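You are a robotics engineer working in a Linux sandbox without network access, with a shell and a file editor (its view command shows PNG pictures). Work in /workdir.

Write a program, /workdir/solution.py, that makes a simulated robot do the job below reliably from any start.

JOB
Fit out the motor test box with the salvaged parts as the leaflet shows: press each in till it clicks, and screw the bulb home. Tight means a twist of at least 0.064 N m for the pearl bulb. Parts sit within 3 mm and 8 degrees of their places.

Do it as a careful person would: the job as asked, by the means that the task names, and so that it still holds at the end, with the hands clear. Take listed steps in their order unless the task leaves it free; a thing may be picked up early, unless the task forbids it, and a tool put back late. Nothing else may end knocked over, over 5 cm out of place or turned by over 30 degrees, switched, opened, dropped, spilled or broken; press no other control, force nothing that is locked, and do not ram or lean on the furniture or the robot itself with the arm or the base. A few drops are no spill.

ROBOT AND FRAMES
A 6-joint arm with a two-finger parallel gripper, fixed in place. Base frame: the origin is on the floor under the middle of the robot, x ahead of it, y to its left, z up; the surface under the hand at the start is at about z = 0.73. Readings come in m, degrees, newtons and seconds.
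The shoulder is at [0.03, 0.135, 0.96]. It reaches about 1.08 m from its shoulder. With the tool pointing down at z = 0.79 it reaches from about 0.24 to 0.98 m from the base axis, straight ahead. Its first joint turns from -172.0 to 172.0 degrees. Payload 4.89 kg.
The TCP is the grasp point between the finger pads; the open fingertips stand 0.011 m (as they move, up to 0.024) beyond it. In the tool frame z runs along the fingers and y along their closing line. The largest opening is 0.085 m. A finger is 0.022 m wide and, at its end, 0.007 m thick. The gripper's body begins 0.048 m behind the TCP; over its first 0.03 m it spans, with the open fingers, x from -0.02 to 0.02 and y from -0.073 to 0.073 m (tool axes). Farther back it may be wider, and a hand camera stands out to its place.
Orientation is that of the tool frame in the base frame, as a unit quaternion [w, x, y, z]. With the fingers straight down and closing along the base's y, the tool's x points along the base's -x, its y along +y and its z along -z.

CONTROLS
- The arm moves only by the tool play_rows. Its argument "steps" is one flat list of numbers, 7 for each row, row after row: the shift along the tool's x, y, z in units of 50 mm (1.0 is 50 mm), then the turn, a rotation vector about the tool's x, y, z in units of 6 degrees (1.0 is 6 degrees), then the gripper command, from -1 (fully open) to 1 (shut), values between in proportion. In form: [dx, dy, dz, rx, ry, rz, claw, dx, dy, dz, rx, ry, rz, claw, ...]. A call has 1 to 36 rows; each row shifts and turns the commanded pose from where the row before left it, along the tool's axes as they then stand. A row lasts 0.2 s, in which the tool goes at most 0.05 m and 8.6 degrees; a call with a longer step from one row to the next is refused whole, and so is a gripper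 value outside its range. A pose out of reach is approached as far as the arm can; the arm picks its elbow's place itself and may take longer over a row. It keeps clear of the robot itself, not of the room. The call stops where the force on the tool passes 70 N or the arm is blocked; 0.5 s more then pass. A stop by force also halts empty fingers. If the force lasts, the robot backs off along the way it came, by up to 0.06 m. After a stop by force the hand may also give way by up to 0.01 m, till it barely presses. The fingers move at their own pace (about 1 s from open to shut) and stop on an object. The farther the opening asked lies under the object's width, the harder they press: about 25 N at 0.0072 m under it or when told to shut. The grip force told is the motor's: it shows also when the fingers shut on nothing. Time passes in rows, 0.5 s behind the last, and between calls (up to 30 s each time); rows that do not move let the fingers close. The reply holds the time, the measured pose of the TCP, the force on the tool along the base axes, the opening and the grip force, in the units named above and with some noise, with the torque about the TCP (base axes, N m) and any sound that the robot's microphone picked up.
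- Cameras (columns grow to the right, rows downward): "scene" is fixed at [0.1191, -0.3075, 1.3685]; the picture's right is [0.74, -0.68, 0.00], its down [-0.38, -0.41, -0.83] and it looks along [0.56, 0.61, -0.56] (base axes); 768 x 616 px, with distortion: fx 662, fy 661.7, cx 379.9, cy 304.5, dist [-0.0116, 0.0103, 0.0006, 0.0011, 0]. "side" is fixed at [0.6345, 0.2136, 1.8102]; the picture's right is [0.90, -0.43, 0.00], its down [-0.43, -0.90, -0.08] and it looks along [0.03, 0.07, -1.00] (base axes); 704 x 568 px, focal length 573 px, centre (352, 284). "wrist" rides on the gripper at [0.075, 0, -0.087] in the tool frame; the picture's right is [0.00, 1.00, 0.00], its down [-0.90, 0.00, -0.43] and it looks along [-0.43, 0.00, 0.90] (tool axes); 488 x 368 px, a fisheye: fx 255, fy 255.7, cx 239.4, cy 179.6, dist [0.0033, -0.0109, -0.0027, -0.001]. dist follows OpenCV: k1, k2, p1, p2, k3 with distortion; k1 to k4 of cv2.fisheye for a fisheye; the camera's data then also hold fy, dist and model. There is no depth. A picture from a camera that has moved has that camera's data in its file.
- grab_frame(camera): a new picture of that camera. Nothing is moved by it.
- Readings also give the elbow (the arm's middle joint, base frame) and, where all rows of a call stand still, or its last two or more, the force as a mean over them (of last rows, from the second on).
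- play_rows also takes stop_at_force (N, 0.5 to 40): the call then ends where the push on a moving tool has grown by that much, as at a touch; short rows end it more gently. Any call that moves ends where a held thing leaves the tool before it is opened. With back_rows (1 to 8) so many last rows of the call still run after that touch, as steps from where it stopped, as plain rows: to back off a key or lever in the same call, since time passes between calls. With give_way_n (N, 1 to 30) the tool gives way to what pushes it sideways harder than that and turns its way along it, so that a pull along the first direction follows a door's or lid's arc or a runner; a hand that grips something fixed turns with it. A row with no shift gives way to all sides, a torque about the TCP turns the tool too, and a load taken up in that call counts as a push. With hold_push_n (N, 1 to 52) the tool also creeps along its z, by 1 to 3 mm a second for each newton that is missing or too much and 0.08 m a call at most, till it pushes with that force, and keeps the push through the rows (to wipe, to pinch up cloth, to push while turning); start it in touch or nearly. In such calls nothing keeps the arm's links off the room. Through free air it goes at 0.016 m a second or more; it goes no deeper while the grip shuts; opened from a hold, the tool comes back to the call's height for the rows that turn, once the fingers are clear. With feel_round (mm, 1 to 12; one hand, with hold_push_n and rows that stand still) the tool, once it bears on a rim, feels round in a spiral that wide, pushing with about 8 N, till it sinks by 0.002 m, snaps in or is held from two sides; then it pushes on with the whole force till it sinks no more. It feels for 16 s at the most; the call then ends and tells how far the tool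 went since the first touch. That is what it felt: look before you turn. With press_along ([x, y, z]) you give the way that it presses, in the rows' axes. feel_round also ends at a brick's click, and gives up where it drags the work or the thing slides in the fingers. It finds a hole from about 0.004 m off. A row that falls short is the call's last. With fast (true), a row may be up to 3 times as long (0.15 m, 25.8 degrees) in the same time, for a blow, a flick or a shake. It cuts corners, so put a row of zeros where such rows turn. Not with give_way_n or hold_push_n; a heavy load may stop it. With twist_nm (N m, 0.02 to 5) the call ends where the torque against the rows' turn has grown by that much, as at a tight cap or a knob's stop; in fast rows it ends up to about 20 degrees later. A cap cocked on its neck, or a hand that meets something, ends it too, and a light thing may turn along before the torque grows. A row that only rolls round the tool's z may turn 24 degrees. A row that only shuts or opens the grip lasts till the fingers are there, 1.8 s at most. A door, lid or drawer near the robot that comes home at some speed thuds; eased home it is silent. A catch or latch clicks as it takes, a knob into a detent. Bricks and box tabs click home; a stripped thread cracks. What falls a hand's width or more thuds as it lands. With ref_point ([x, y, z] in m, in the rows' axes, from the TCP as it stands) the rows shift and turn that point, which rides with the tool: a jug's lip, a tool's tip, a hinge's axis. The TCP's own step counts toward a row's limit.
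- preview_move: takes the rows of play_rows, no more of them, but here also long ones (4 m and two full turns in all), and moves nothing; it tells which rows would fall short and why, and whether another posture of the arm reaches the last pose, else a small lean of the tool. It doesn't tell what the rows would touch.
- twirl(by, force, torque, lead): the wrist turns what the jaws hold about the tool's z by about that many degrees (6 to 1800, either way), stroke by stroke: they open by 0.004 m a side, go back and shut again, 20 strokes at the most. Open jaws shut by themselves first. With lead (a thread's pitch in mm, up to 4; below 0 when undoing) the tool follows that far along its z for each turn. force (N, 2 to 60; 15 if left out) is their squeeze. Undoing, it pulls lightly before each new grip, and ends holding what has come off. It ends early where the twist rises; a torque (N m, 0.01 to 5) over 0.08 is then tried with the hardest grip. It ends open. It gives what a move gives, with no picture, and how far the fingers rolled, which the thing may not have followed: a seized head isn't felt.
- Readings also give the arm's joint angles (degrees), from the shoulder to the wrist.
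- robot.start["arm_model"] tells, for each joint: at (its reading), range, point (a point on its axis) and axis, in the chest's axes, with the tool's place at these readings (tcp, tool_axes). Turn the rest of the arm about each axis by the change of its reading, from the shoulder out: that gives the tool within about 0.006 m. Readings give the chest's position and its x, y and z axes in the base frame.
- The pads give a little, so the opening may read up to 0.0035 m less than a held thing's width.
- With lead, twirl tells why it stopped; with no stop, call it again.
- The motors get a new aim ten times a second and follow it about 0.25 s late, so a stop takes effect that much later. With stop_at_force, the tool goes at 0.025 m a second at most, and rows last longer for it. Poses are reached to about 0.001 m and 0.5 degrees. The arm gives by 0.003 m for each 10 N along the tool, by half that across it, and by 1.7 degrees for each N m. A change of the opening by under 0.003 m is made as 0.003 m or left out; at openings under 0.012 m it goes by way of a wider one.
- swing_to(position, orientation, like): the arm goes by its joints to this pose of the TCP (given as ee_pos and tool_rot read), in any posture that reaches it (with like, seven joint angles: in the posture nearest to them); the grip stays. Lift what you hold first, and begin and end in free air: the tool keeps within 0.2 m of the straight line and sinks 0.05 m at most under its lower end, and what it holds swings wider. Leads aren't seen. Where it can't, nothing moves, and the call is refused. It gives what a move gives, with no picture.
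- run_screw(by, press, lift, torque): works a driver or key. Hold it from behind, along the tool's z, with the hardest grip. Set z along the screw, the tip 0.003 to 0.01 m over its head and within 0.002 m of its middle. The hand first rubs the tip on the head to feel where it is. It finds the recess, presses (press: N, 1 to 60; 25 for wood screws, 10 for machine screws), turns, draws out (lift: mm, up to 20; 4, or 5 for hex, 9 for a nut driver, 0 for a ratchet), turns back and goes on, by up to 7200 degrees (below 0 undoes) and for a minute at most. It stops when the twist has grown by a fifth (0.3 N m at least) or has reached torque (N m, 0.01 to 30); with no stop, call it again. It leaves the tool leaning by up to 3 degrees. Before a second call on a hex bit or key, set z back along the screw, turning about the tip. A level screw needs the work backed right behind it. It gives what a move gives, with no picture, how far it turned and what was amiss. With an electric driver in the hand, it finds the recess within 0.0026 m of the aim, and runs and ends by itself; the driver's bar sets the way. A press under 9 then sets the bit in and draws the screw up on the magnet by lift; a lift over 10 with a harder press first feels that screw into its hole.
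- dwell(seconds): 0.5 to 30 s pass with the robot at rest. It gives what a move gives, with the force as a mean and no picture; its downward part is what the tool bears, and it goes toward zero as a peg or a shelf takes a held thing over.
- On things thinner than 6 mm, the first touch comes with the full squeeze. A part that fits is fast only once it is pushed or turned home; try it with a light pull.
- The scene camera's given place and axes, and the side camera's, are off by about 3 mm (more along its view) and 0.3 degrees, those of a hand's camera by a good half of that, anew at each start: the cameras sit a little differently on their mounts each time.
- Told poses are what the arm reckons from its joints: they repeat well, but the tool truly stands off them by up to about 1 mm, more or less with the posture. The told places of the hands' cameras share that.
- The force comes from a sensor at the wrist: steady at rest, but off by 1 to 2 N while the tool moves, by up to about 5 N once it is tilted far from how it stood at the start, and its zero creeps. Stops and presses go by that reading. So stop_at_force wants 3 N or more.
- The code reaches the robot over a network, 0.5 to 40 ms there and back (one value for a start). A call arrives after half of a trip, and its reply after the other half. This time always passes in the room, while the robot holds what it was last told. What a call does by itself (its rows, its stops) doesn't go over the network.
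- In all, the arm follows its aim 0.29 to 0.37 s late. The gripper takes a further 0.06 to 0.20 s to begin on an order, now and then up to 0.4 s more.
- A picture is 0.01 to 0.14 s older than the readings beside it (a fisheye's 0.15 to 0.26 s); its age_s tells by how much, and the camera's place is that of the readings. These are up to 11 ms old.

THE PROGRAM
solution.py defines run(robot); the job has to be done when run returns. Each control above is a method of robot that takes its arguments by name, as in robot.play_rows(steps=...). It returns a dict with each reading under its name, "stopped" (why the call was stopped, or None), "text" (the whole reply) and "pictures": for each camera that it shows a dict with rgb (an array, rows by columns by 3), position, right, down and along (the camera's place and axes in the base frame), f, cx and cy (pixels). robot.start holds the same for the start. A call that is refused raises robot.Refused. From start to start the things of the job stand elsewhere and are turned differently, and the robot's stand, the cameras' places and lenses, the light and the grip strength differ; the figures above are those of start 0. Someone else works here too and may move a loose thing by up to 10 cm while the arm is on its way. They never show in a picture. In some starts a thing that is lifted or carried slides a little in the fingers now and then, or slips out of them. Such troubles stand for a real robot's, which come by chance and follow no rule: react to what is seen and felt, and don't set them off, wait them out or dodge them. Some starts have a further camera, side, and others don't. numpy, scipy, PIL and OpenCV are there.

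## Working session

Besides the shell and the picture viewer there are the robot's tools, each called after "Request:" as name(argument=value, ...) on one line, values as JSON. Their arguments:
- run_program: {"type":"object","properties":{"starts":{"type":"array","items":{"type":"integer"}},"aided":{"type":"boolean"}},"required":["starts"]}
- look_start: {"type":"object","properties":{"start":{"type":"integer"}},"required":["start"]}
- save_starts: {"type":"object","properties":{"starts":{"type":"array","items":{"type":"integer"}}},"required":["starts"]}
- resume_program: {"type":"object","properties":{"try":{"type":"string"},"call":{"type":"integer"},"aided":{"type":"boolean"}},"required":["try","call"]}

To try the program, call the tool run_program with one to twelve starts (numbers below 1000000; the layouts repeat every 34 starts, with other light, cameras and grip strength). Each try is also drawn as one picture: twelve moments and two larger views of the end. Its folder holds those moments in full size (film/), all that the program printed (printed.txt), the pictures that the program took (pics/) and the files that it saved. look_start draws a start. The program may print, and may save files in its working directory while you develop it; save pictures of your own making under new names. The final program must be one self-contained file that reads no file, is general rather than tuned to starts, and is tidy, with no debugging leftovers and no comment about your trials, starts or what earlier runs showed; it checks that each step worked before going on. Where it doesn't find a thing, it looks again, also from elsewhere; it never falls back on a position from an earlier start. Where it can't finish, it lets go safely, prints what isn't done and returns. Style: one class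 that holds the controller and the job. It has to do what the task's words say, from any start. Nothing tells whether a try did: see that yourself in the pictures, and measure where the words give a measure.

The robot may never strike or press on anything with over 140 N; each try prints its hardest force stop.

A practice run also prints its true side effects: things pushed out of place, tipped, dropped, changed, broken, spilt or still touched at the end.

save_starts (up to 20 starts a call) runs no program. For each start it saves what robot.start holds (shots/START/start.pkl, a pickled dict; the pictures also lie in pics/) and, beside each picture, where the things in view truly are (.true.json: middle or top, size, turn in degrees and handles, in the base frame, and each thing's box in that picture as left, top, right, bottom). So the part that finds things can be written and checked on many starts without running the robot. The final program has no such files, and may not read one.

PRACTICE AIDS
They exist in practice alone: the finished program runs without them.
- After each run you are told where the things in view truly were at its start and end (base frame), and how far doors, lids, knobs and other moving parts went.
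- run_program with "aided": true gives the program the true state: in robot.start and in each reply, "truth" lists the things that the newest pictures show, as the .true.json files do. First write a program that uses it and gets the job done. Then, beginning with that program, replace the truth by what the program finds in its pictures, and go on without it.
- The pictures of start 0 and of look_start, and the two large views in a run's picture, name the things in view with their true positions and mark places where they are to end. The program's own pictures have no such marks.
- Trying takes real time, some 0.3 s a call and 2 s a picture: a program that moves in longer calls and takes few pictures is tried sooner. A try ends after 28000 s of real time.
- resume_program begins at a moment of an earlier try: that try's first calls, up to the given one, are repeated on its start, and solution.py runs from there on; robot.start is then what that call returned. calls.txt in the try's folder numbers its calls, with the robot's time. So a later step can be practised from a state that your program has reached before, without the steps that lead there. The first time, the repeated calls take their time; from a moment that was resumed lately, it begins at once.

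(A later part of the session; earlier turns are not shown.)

Request:
run_program(starts=[100,101,102,103,104,105,106,107,108,109,110,111])

```text
start 100: the program ran to its end; ended at 933 s after 454 calls; force stops 0; side effects: none; picture: runs/037_start100/film.png
truly, at the start (base frame, m): porcelain fuse middle [0.572, 0.157, 0.765], turned -90.0 degrees; porcelain fuse middle [0.564, 0.595, 0.752], turned 61.0 degrees; porcelain fuse middle [0.736, -0.009, 0.74], turned -32.0 degrees; black relay middle [0.61, 0.585, 0.764], turned -90.0 degrees; blue relay middle [0.595, 0.108, 0.761], turned 99.0 degrees; grey capacitor middle [0.771, 0.744, 0.747], turned -15.0 degrees; yellow capacitor middle [0.747, 0.175, 0.77], turned 134.0 degrees; green pilot light middle [0.43, 0.595, 0.753], turned 90.0 degrees; red jumper link middle [0.566, 0.72, 0.736], turned 31.0 degrees; red jumper link middle [0.551, 0.053, 0.76], turned -143.0 degrees; pearl bulb middle [0.7, 0.585, 0.778], turned -90.0 degrees; motor test box middle [0.62, 0.37, 0.773], turned -90.0 degrees; fittings board middle [0.61, 0.37, 0.745], turned -90.0 degrees
truly, at the end (base frame, m): porcelain fuse middle [0.616, 0.381, 0.799], turned -90.0 degrees; porcelain fuse middle [0.615, 0.437, 0.8], turned -90.0 degrees; porcelain fuse middle [0.615, 0.493, 0.8], turned 90.0 degrees; black relay middle [0.616, 0.316, 0.799], turned -90.0 degrees; blue relay middle [0.616, 0.249, 0.798], turned -90.0 degrees; grey capacitor middle [0.683, 0.391, 0.813], turned -90.0 degrees; yellow capacitor middle [0.683, 0.316, 0.807], turned 90.0 degrees; green pilot light middle [0.683, 0.249, 0.802], turned 90.0 degrees; red jumper link middle [0.552, 0.465, 0.797], turned -91.0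 degrees; red jumper link middle [0.553, 0.283, 0.797], turned 90.0 degrees; pearl bulb middle [0.682, 0.476, 0.82], turned -90.0 degrees; motor test box middle [0.621, 0.371, 0.773], turned -90.0 degrees; fittings board middle [0.61, 0.371, 0.745], turned -90.0 degrees; leaflet middle [0.881, 0.396, 0.863], turned -90.0 degrees
yellow capacitor: it did not go into its socket
All parts are home and the bulb is tight.

start 101: the program ran to its end; ended at 1027 s after 466 calls; force stops 0; side effects: none; picture: runs/037_start101/film.png
truly, at the start (base frame, m): porcelain fuse middle [0.558, -0.229, 0.752], turned -68.0 degrees; porcelain fuse middle [0.488, 0.192, 0.755], turned 4.0 degrees; porcelain fuse middle [0.804, -0.337, 0.752], turned -94.0 degrees; black relay middle [0.61, 0.185, 0.764], turned -90.0 degrees; blue relay middle [0.653, -0.306, 0.761], turned -141.0 degrees; grey capacitor middle [0.808, 0.223, 0.747], turned 50.0 degrees; yellow capacitor middle [0.774, -0.2, 0.753], turned 91.0 degrees; green pilot light middle [0.488, 0.115, 0.765], turned 176.0 degrees; red jumper link middle [0.575, 0.241, 0.76], turned -135.0 degrees; red jumper link middle [0.473, -0.028, 0.76], turned 100.0 degrees; pearl bulb middle [0.7, 0.185, 0.778], turned -90.0 degrees
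truly, at the end (base frame, m): porcelain fuse middle [0.615, 0.036, 0.799], turned -90.0 degrees; porcelain fuse middle [0.615, -0.02, 0.799], turned -90.0 degrees; porcelain fuse middle [0.615, 0.092, 0.799], turned -90.0 degrees; black relay middle [0.615, -0.085, 0.799], turned -90.0 degrees; blue relay middle [0.615, -0.152, 0.798], turned -90.0 degrees; grey capacitor middle [0.682, -0.009, 0.813], turned 90.0 degrees; yellow capacitor middle [0.682, -0.085, 0.807], turned -88.0 degrees; green pilot light middle [0.682, -0.152, 0.802], turned 90.0 degrees; red jumper link middle [0.552, -0.118, 0.797], turned 90.0 degrees; red jumper link middle [0.552, 0.064, 0.797], turned 90.0 degrees; pearl bulb middle [0.682, 0.075, 0.82], turned -90.0 degrees; motor test box middle [0.62, -0.03, 0.773], turned -90.0 degrees; fittings board middle [0.61, -0.03, 0.745], turned -90.0 degrees; leaflet middle [0.88, -0.03, 0.863], turned -90.0 degrees
yellow capacitor: the fingers met something
yellow capacitor: the fingers met something
All parts are home and the bulb is tight.

start 102: the program ran to its end; ended at 893 s after 408 calls; force stops 0; side effects: none; picture: runs/037_start102/film.png
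truly, at the start (base frame, m): porcelain fuse middle [0.817, 0.062, 0.741], turned -3.0 degrees; porcelain fuse middle [0.479, 0.613, 0.752], turned -131.0 degrees; porcelain fuse middle [0.811, -0.037, 0.75], turned 12.0 degrees; black relay middle [0.707, 0.473, 0.756], turned 25.0 degrees; blue relay middle [0.742, -0.086, 0.742], turned -4.0 degrees; grey capacitor middle [0.705, 0.574, 0.776], turned -144.0 degrees; yellow capacitor middle [0.679, 0.088, 0.768], turned 60.0 degrees; green pilot light middle [0.551, 0.532, 0.757], turned -9.0 degrees; red jumper link middle [0.635, 0.634, 0.736], turned 24.0 degrees; red jumper link middle [0.476, 0.07, 0.748], turned -57.0 degrees; pearl bulb middle [0.75, 0.485, 0.778], turned -90.0 degrees
truly, at the end (base frame, m): porcelain fuse middle [0.666, 0.336, 0.799], turned 90.0 degrees; porcelain fuse middle [0.665, 0.392, 0.799], turned 90.0 degrees; porcelain fuse middle [0.666, 0.28, 0.799], turned -90.0 degrees; black relay middle [0.665, 0.215, 0.799], turned -90.0 degrees; blue relay middle [0.666, 0.148, 0.798], turned -90.0 degrees; grey capacitor middle [0.732, 0.29, 0.813], turned 91.0 degrees; yellow capacitor middle [0.732, 0.215, 0.807], turned -89.0 degrees; green pilot light middle [0.733, 0.148, 0.802], turned -90.0 degrees; red jumper link middle [0.602, 0.364, 0.797], turned -90.0 degrees; red jumper link middle [0.603, 0.182, 0.797], turned 90.0 degrees; pearl bulb middle [0.732, 0.375, 0.82], turned -90.0 degrees; motor test box middle [0.67, 0.27, 0.773], turned -90.0 degrees; fittings board middle [0.66, 0.27, 0.745], turned -90.0 degrees; leaflet middle [0.928, 0.353, 0.863], turned -93.0 degrees
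All parts are home and the bulb is tight.

start 103: the program ran to its end; ended at 883 s after 415 calls; force stops 0; side effects: none; picture: runs/037_start103/film.png
truly, at the start (base frame, m): porcelain fuse middle [0.66, -0.163, 0.752], turned -24.0 degrees; porcelain fuse middle [0.435, 0.283, 0.74], turned 176.0 degrees; porcelain fuse middle [0.645, -0.272, 0.75], turned 88.0 degrees; black relay middle [0.602, 0.26, 0.763], turned -115.0 degrees; blue relay middle [0.569, -0.228, 0.761], turned 14.0 degrees; grey capacitor middle [0.567, 0.408, 0.764], turned -143.0 degrees; yellow capacitor middle [0.7, -0.145, 0.772], turned 0.0 degrees; green pilot light middle [0.42, 0.251, 0.753], turned 57.0 degrees; red jumper link middle [0.797, 0.381, 0.736], turned -68.0 degrees; red jumper link middle [0.489, -0.018, 0.76], turned -80.0 degrees; pearl bulb middle [0.7, 0.285, 0.778], turned -90.0 degrees; motor test box middle [0.62, 0.07, 0.773], turned -90.0 degrees; fittings board middle [0.61, 0.07, 0.745], turned -90.0 degrees; leaflet middle [0.875, 0.081, 0.863], turned -91.0 degrees
truly, at the end (base frame, m): porcelain fuse middle [0.615, 0.136, 0.8], turned 90.0 degrees; porcelain fuse middle [0.615, 0.08, 0.8], turned -90.0 degrees; porcelain fuse middle [0.615, 0.192, 0.8], turned 90.0 degrees; black relay middle [0.615, 0.015, 0.799], turned -90.0 degrees; blue relay middle [0.615, -0.052, 0.798], turned -90.0 degrees; grey capacitor middle [0.682, 0.091, 0.813], turned -90.0 degrees; yellow capacitor middle [0.682, 0.016, 0.807], turned -90.0 degrees; green pilot light middle [0.682, -0.051, 0.802], turned -90.0 degrees; red jumper link middle [0.552, -0.018, 0.797], turned -90.0 degrees; red jumper link middle [0.552, 0.164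, 0.797], turned -90.0 degrees; pearl bulb middle [0.682, 0.176, 0.82], turned -90.0 degrees; motor test box middle [0.62, 0.07, 0.773], turned -90.0 degrees; fittings board middle [0.61, 0.07, 0.745], turned -90.0 degrees; leaflet middle [0.875, 0.081, 0.863], turned -91.0 degrees
All parts are home and the bulb is tight.

start 104: the program ran to its end; ended at 936 s after 432 calls; force stops 0; side effects: none; picture: runs/037_start104/film.png
truly, at the start (base frame, m): porcelain fuse middle [0.648, -0.181, 0.752], turned 127.0 degrees; porcelain fuse middle [0.457, 0.159, 0.75], turned -173.0 degrees; porcelain fuse middle [0.572, -0.263, 0.75], turned -89.0 degrees; black relay middle [0.651, 0.271, 0.756], turned -86.0 degrees; blue relay middle [0.769, -0.265, 0.749], turned -9.0 degrees; grey capacitor middle [0.769, 0.392, 0.764], turned 131.0 degrees; yellow capacitor middle [0.752, -0.135, 0.77], turned 55.0 degrees; green pilot light middle [0.485, 0.28, 0.765], turned 57.0 degrees; red jumper link middle [0.806, 0.369, 0.736], turned -109.0 degrees; red jumper link middle [0.436, -0.127, 0.748], turned 23.0 degrees; pearl bulb middle [0.7, 0.285, 0.778], turned -90.0 degrees
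truly, at the end (base frame, m): porcelain fuse middle [0.616, 0.136, 0.799], turned 90.0 degrees; porcelain fuse middle [0.616, 0.08, 0.799], turned 90.0 degrees; porcelain fuse middle [0.616, 0.192, 0.799], turned -90.0 degrees; black relay middle [0.616, 0.015, 0.799], turned -90.0 degrees; blue relay middle [0.615, -0.052, 0.798], turned -90.0 degrees; grey capacitor middle [0.683, 0.09, 0.813], turned 91.0 degrees; yellow capacitor middle [0.683, 0.015, 0.807], turned 90.0 degrees; green pilot light middle [0.682, -0.052, 0.802], turned 90.0 degrees; red jumper link middle [0.553, -0.018, 0.797], turned -90.0 degrees; red jumper link middle [0.553, 0.164, 0.797], turned -90.0 degrees; pearl bulb middle [0.683, 0.175, 0.82], turned -90.0 degrees; motor test box middle [0.621, 0.07, 0.773], turned -90.0 degrees; fittings board middle [0.61, 0.07, 0.745], turned -90.0 degrees; leaflet middle [0.88, 0.07, 0.863], turned -90.0 degrees
All parts are home and the bulb is tight.

start 105: the program ran to its end; ended at 942 s after 444 calls; force stops 0; side effects: none; picture: runs/037_start105/film.png
truly, at the start (base frame, m): porcelain fuse middle [0.562, 0.094, 0.752], turned 170.0 degrees; porcelain fuse middle [0.435, 0.502, 0.74], turned 3.0 degrees; porcelain fuse middle [0.766, 0.087, 0.748], turned -168.0 degrees; black relay middle [0.61, 0.535, 0.764], turned -90.0 degrees; blue relay middle [0.645, 0.041, 0.761], turned 119.0 degrees; grey capacitor middle [0.539, 0.57, 0.759], turned 90.0 degrees; yellow capacitor middle [0.7, 0.105, 0.772], turned 0.0 degrees; green pilot light middle [0.413, 0.355, 0.742], turned -67.0 degrees; red jumper link middle [0.656, 0.621, 0.748], turned 135.0 degrees; red jumper link middle [0.455, 0.116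, 0.748], turned 92.0 degrees; pearl bulb middle [0.7, 0.535, 0.778], turned -90.0 degrees; motor test box middle [0.62, 0.32, 0.773], turned -90.0 degrees; fittings board middle [0.61, 0.32, 0.745], turned -90.0 degrees; leaflet middle [0.878, 0.291, 0.863], turned -88.0 degrees
truly, at the end (base frame, m): porcelain fuse middle [0.616, 0.386, 0.799], turned -90.0 degrees; porcelain fuse middle [0.616, 0.33, 0.799], turned -90.0 degrees; porcelain fuse middle [0.616, 0.442, 0.799], turned 90.0 degrees; black relay middle [0.616, 0.265, 0.799], turned -90.0 degrees; blue relay middle [0.616, 0.198, 0.798], turned -90.0 degrees; grey capacitor middle [0.683, 0.34, 0.813], turned 90.0 degrees; yellow capacitor middle [0.683, 0.265, 0.807], turned -90.0 degrees; green pilot light middle [0.683, 0.198, 0.802], turned -90.0 degrees; red jumper link middle [0.553, 0.414, 0.797], turned 90.0 degrees; red jumper link middle [0.553, 0.232, 0.797], turned -90.0 degrees; pearl bulb middle [0.683, 0.425, 0.82], turned -91.0 degrees; motor test box middle [0.621, 0.32, 0.773], turned -90.0 degrees; fittings board middle [0.61, 0.32, 0.745], turned -90.0 degrees; leaflet middle [0.878, 0.291, 0.863], turned -88.0 degrees
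All parts are home and the bulb is tight.

start 106: the program ran to its end; ended at 1070 s after 501 calls; force stops 0; side effects: none; picture: runs/037_start106/film.png
truly, at the start (base frame, m): porcelain fuse middle [0.61, 0.155, 0.764], turned -90.0 degrees; porcelain fuse middle [0.615, 0.728, 0.75], turned 66.0 degrees; porcelain fuse middle [0.783, 0.128, 0.74], turned 13.0 degrees; black relay middle [0.61, 0.585, 0.764], turned -90.0 degrees; blue relay middle [0.686, 0.031, 0.749], turned -22.0 degrees; grey capacitor middle [0.769, 0.69, 0.764], turned 107.0 degrees; yellow capacitor middle [0.7, 0.155, 0.772], turned 0.0 degrees; green pilot light middle [0.477, 0.412, 0.765], turned 100.0 degrees; red jumper link middle [0.69, 0.625, 0.748], turned 0.0 degrees; red jumper link middle [0.445, 0.255, 0.748], turned -131.0 degrees; pearl bulb middle [0.663, 0.576, 0.778], turned 87.0 degrees; motor test box middle [0.62, 0.37, 0.773], turned -90.0 degrees; fittings board middle [0.61, 0.37, 0.745], turned -90.0 degrees
truly, at the end (base frame, m): porcelain fuse middle [0.616, 0.436, 0.799], turned -90.0 degrees; porcelain fuse middle [0.616, 0.38, 0.8], turned -90.0 degrees; porcelain fuse middle [0.616, 0.492, 0.8], turned 90.0 degrees; black relay middle [0.616, 0.315, 0.799], turned -90.0 degrees; blue relay middle [0.616, 0.248, 0.798], turned -90.0 degrees; grey capacitor middle [0.683, 0.39, 0.813], turned 91.0 degrees; yellow capacitor middle [0.683, 0.315, 0.807], turned -90.0 degrees; green pilot light middle [0.683, 0.249, 0.802], turned 90.0 degrees; red jumper link middle [0.553, 0.282, 0.797], turned 90.0 degrees; red jumper link middle [0.553, 0.464, 0.797], turned -90.0 degrees; pearl bulb middle [0.683, 0.475, 0.82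], turned 34.0 degrees; motor test box middle [0.621, 0.37, 0.773], turned -90.0 degrees; fittings board middle [0.61, 0.37, 0.745], turned -90.0 degrees; leaflet middle [0.878, 0.381, 0.863], turned -91.0 degrees
pilot light: it did not go into its socket
All parts are home and the bulb is tight.

start 107: the program ran to its end; ended at 941 s after 449 calls; force stops 0; side effects: none; picture: runs/037_start107/film.png
truly, at the start (base frame, m): porcelain fuse middle [0.554, -0.314, 0.752], turned -82.0 degrees; porcelain fuse middle [0.483, 0.022, 0.752], turned 93.0 degrees; porcelain fuse middle [0.768, -0.441, 0.75], turned -19.0 degrees; black relay middle [0.637, 0.061, 0.763], turned -176.0 degrees; blue relay middle [0.626, -0.383, 0.753], turned 76.0 degrees; grey capacitor middle [0.539, 0.127, 0.759], turned -77.0 degrees; yellow capacitor middle [0.656, -0.346, 0.76], turned -153.0 degrees; green pilot light middle [0.422, 0.075, 0.753], turned 32.0 degrees; red jumper link middle [0.597, 0.202, 0.748], turned 173.0 degrees; red jumper link middle [0.482, -0.379, 0.76], turned -126.0 degrees; pearl bulb middle [0.7, 0.085, 0.778], turned -90.0 degrees
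truly, at the end (base frame, m): porcelain fuse middle [0.615, -0.064, 0.8], turned 90.0 degrees; porcelain fuse middle [0.615, -0.12, 0.8], turned 90.0 degrees; porcelain fuse middle [0.615, -0.008, 0.799], turned -90.0 degrees; black relay middle [0.615, -0.185, 0.799], turned -90.0 degrees; blue relay middle [0.615, -0.252, 0.798], turned -90.0 degrees; grey capacitor middle [0.682, -0.11, 0.813], turned 91.0 degrees; yellow capacitor middle [0.682, -0.185, 0.807], turned -89.0 degrees; green pilot light middle [0.682, -0.252, 0.802], turned -90.0 degrees; red jumper link middle [0.552, -0.036, 0.797], turned 90.0 degrees; red jumper link middle [0.552, -0.218, 0.797], turned 90.0 degrees; pearl bulb middle [0.682, -0.025, 0.82], turned -90.0 degrees; motor test box middle [0.62, -0.13, 0.773], turned -90.0 degrees; fittings board middle [0.61, -0.13, 0.745], turned -90.0 degrees; leaflet middle [0.869, -0.095, 0.863], turned -90.0 degrees
All parts are home and the bulb is tight.

start 108: the program ran to its end; ended at 765 s after 346 calls; force stops 0; side effects: none; picture: runs/037_start108/film.png
truly, at the start (base frame, m): porcelain fuse middle [0.557, -0.149, 0.752], turned -3.0 degrees; porcelain fuse middle [0.496, 0.206, 0.752], turned 7.0 degrees; porcelain fuse middle [0.557, -0.265, 0.741], turned 90.0 degrees; black relay middle [0.563, 0.263, 0.762], turned -113.0 degrees; blue relay middle [0.659, -0.193, 0.754], turned -14.0 degrees; grey capacitor middle [0.719, 0.449, 0.747], turned 173.0 degrees; yellow capacitor middle [0.729, -0.131, 0.77], turned -114.0 degrees; green pilot light middle [0.553, 0.321, 0.765], turned 34.0 degrees; red jumper link middle [0.628, 0.33, 0.76], turned 14.0 degrees; red jumper link middle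 [0.438, -0.169, 0.736], turned 119.0 degrees; pearl bulb middle [0.7, 0.285, 0.778], turned -90.0 degrees
truly, at the end (base frame, m): porcelain fuse middle [0.616, 0.08, 0.8], turned 90.0 degrees; porcelain fuse middle [0.616, 0.136, 0.8], turned 90.0 degrees; porcelain fuse middle [0.615, 0.192, 0.8], turned -90.0 degrees; black relay middle [0.615, 0.015, 0.799], turned -90.0 degrees; blue relay middle [0.615, -0.052, 0.798], turned -91.0 degrees; grey capacitor middle [0.682, 0.09, 0.813], turned -91.0 degrees; yellow capacitor middle [0.682, 0.015, 0.807], turned 91.0 degrees; green pilot light middle [0.682, -0.052, 0.802], turned -90.0 degrees; red jumper link middle [0.552, 0.164, 0.797], turned -90.0 degrees; red jumper link middle [0.552, -0.018, 0.797], turned 90.0 degrees; pearl bulb middle [0.682, 0.175, 0.82], turned -91.0 degrees; motor test box middle [0.62, 0.07, 0.773], turned -90.0 degrees; fittings board middle [0.61, 0.07, 0.745], turned -90.0 degrees; leaflet middle [0.873, 0.083, 0.863], turned -90.0 degrees
All parts are home and the bulb is tight.

start 109: the program ran to its end; ended at 991 s after 453 calls; force stops 0; side effects: none; picture: runs/037_start109/film.png
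truly, at the start (base frame, m): porcelain fuse middle [0.597, 0.089, 0.752], turned 90.0 degrees; porcelain fuse middle [0.469, 0.282, 0.752], turned 80.0 degrees; porcelain fuse middle [0.682, 0.019, 0.752], turned 96.0 degrees; black relay middle [0.649, 0.475, 0.756], turned -106.0 degrees; blue relay middle [0.81, 0.004, 0.742], turned 84.0 degrees; grey capacitor middle [0.61, 0.591, 0.776], turned 0.0 degrees; yellow capacitor middle [0.663, 0.079, 0.77], turned 7.0 degrees; green pilot light middle [0.56, 0.52, 0.754], turned -95.0 degrees; red jumper link middle [0.755, 0.597, 0.748], turned 162.0 degrees; red jumper link middle [0.559, -0.001, 0.76], turned -72.0 degrees; pearl bulb middle [0.7, 0.485, 0.778], turned -90.0 degrees; motor test box middle [0.62, 0.27, 0.773], turned -90.0 degrees; fittings board middle [0.61, 0.27, 0.745], turned -90.0 degrees; leaflet middle [0.874, 0.265, 0.863], turned -91.0 degrees
truly, at the end (base frame, m): porcelain fuse middle [0.615, 0.336, 0.799], turned -90.0 degrees; porcelain fuse middle [0.616, 0.28, 0.8], turned 90.0 degrees; porcelain fuse middle [0.615, 0.392, 0.799], turned -90.0 degrees; black relay middle [0.615, 0.215, 0.799], turned -90.0 degrees; blue relay middle [0.615, 0.148, 0.798], turned -91.0 degrees; grey capacitor middle [0.683, 0.29, 0.813], turned -90.0 degrees; yellow capacitor middle [0.682, 0.215, 0.807], turned -91.0 degrees; green pilot light middle [0.682, 0.148, 0.802], turned -90.0 degrees; red jumper link middle [0.552, 0.364, 0.797], turned 90.0 degrees; red jumper link middle [0.552, 0.182, 0.797], turned -90.0 degrees; pearl bulb middle [0.682, 0.375, 0.82], turned -90.0 degrees; motor test box middle [0.62, 0.27, 0.773], turned -90.0 degrees; fittings board middle [0.61, 0.27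, 0.745], turned -90.0 degrees; leaflet middle [0.874, 0.265, 0.863], turned -91.0 degrees
fuse: it slipped out of the fingers
All parts are home and the bulb is tight.

start 110: the program ran to its end; ended at 751 s after 368 calls; force stops 0; side effects: none; picture: runs/037_start110/film.png
truly, at the start (base frame, m): porcelain fuse middle [0.61, 0.155, 0.764], turned -90.0 degrees; porcelain fuse middle [0.448, 0.567, 0.741], turned -163.0 degrees; porcelain fuse middle [0.725, 0.037, 0.75], turned 77.0 degrees; black relay middle [0.572, 0.593, 0.762], turned 114.0 degrees; blue relay middle [0.673, 0.122, 0.761], turned 35.0 degrees; grey capacitor middle [0.673, 0.726, 0.747], turned 25.0 degrees; yellow capacitor middle [0.751, 0.197, 0.77], turned -129.0 degrees; green pilot light middle [0.42, 0.627, 0.753], turned -132.0 degrees; red jumper link middle [0.596, 0.686, 0.761], turned 95.0 degrees; red jumper link middle [0.521, 0.064, 0.76], turned 113.0 degrees; pearl bulb middle [0.7, 0.585, 0.778], turned -90.0 degrees
truly, at the end (base frame, m): porcelain fuse middle [0.616, 0.436, 0.799], turned -90.0 degrees; porcelain fuse middle [0.616, 0.38, 0.8], turned -90.0 degrees; porcelain fuse middle [0.616, 0.492, 0.799], turned -90.0 degrees; black relay middle [0.616, 0.315, 0.799], turned -90.0 degrees; blue relay middle [0.616, 0.248, 0.798], turned -90.0 degrees; grey capacitor middle [0.683, 0.391, 0.813], turned -89.0 degrees; yellow capacitor middle [0.683, 0.316, 0.807], turned -92.0 degrees; green pilot light middle [0.683, 0.249, 0.802], turned -90.0 degrees; red jumper link middle [0.553, 0.464, 0.797], turned -90.0 degrees; red jumper link middle [0.553, 0.282, 0.797], turned 90.0 degrees; pearl bulb middle [0.683, 0.476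, 0.82], turned -92.0 degrees; motor test box middle [0.621, 0.37, 0.773], turned -90.0 degrees; fittings board middle [0.61, 0.37, 0.745], turned -90.0 degrees; leaflet middle [0.88, 0.37, 0.863], turned -90.0 degrees
All parts are home and the bulb is tight.

start 111: the program ran to its end; ended at 865 s after 399 calls; force stops 0; side effects: none; picture: runs/037_start111/film.png
truly, at the start (base frame, m): porcelain fuse middle [0.661, 0.215, 0.755], turned -159.0 degrees; porcelain fuse middle [0.445, 0.682, 0.743], turned -155.0 degrees; porcelain fuse middle [0.57, 0.057, 0.752], turned 9.0 degrees; black relay middle [0.61, 0.635, 0.764], turned -90.0 degrees; blue relay middle [0.718, 0.059, 0.742], turned -92.0 degrees; grey capacitor middle [0.6, 0.756, 0.764], turned 122.0 degrees; yellow capacitor middle [0.75, 0.212, 0.77], turned 72.0 degrees; green pilot light middle [0.467, 0.561, 0.765], turned -89.0 degrees; red jumper link middle [0.77, 0.7, 0.746], turned -114.0 degrees; red jumper link middle [0.417, 0.226, 0.736], turned -52.0 degrees; pearl bulb middle [0.7, 0.635, 0.778], turned -90.0 degrees
truly, at the end (base frame, m): porcelain fuse middle [0.616, 0.486, 0.8], turned 90.0 degrees; porcelain fuse middle [0.616, 0.43, 0.8], turned -90.0 degrees; porcelain fuse middle [0.616, 0.542, 0.799], turned 90.0 degrees; black relay middle [0.616, 0.365, 0.799], turned -90.0 degrees; blue relay middle [0.616, 0.298, 0.798], turned -90.0 degrees; grey capacitor middle [0.683, 0.441, 0.813], turned -91.0 degrees; yellow capacitor middle [0.683, 0.366, 0.807], turned 92.0 degrees; green pilot light middle [0.683, 0.298, 0.802], turned 90.0 degrees; red jumper link middle [0.553, 0.332, 0.797], turned -90.0 degrees; red jumper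 link middle [0.553, 0.514, 0.797], turned 90.0 degrees; pearl bulb middle [0.683, 0.526, 0.82], turned -90.0 degrees; motor test box middle [0.621, 0.42, 0.773], turned -90.0 degrees; fittings board middle [0.61, 0.42, 0.745], turned -90.0 degrees; leaflet middle [0.882, 0.404, 0.863], turned -90.0 degrees
All parts are home and the bulb is tight.
```

View /workdir/runs/037_start109/film.png

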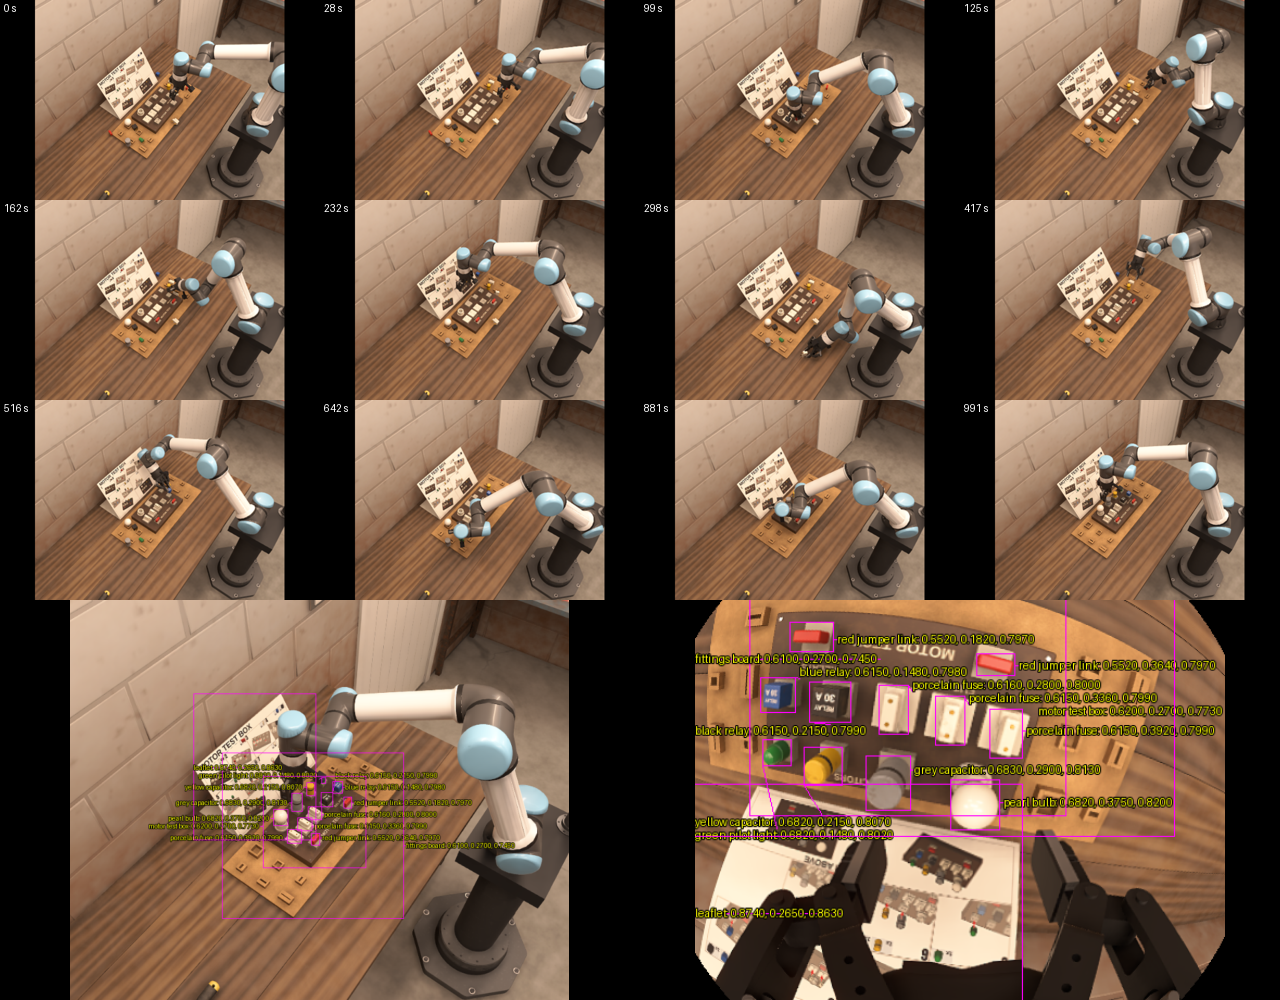

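```bash
cd /workdir && cp solution.py solution_037.py && ls runs/037_start109 runs/037_start109/film | head -40; df -h /workdir | tail -1; du -sh runs
```

```text
runs/037_start109:
calls.txt
film
film.png
pics
printed.txt
solution.py

runs/037_start109/film:
00_0s.png
01_28s.png
02_99s.png
03_125s.png
04_162s.png
05_232s.png
06_298s.png
07_417s.png
08_516s.png
09_642s.png
10_881s.png
11_991s.png
/dev/vda        252G   16G   66G  20% /
14G	runs
```

```bash
cd /workdir && tail -n 22 runs/037_start109/calls.txt | cut -c1-220; for s in 100 101 102 103 104 105 106 107 108 109 110 111; do echo $s $(grep -c -i "snap" runs/037_start$s/calls.txt) $(grep -c -i "thud\|crack" runs/037_start$s/calls.txt); done; ls runs/037_start109/pics | head -5; ls runs/037_start109/pics | wc -l
```

```text
432 970.0 s play_rows
433 970.9 s play_rows
434 971.8 s play_rows
435 972.8 s play_rows
436 973.7 s play_rows
437 974.6 s play_rows
438 975.5 s play_rows
439 976.5 s play_rows
440 977.4 s play_rows
441 978.4 s play_rows
442 979.3 s play_rows
443 980.2 s play_rows
444 981.1 s play_rows
445 982.1 s play_rows
446 983.0 s play_rows
447 984.0 s play_rows
448 984.9 s play_rows
449 985.8 s play_rows
450 987.4 s play_rows
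451 988.9 s play_rows
452 988.9 s grab_frame
453 990.8 s play_rows
100 0 0
101 0 0
102 0 0
103 0 0
104 0 0
105 0 0
106 0 0
107 0 0
108 0 0
109 0 0
110 0 0
111 0 0
000_scene.json
000_scene.png
000_side.json
000_side.png
000_wrist.json
240
```

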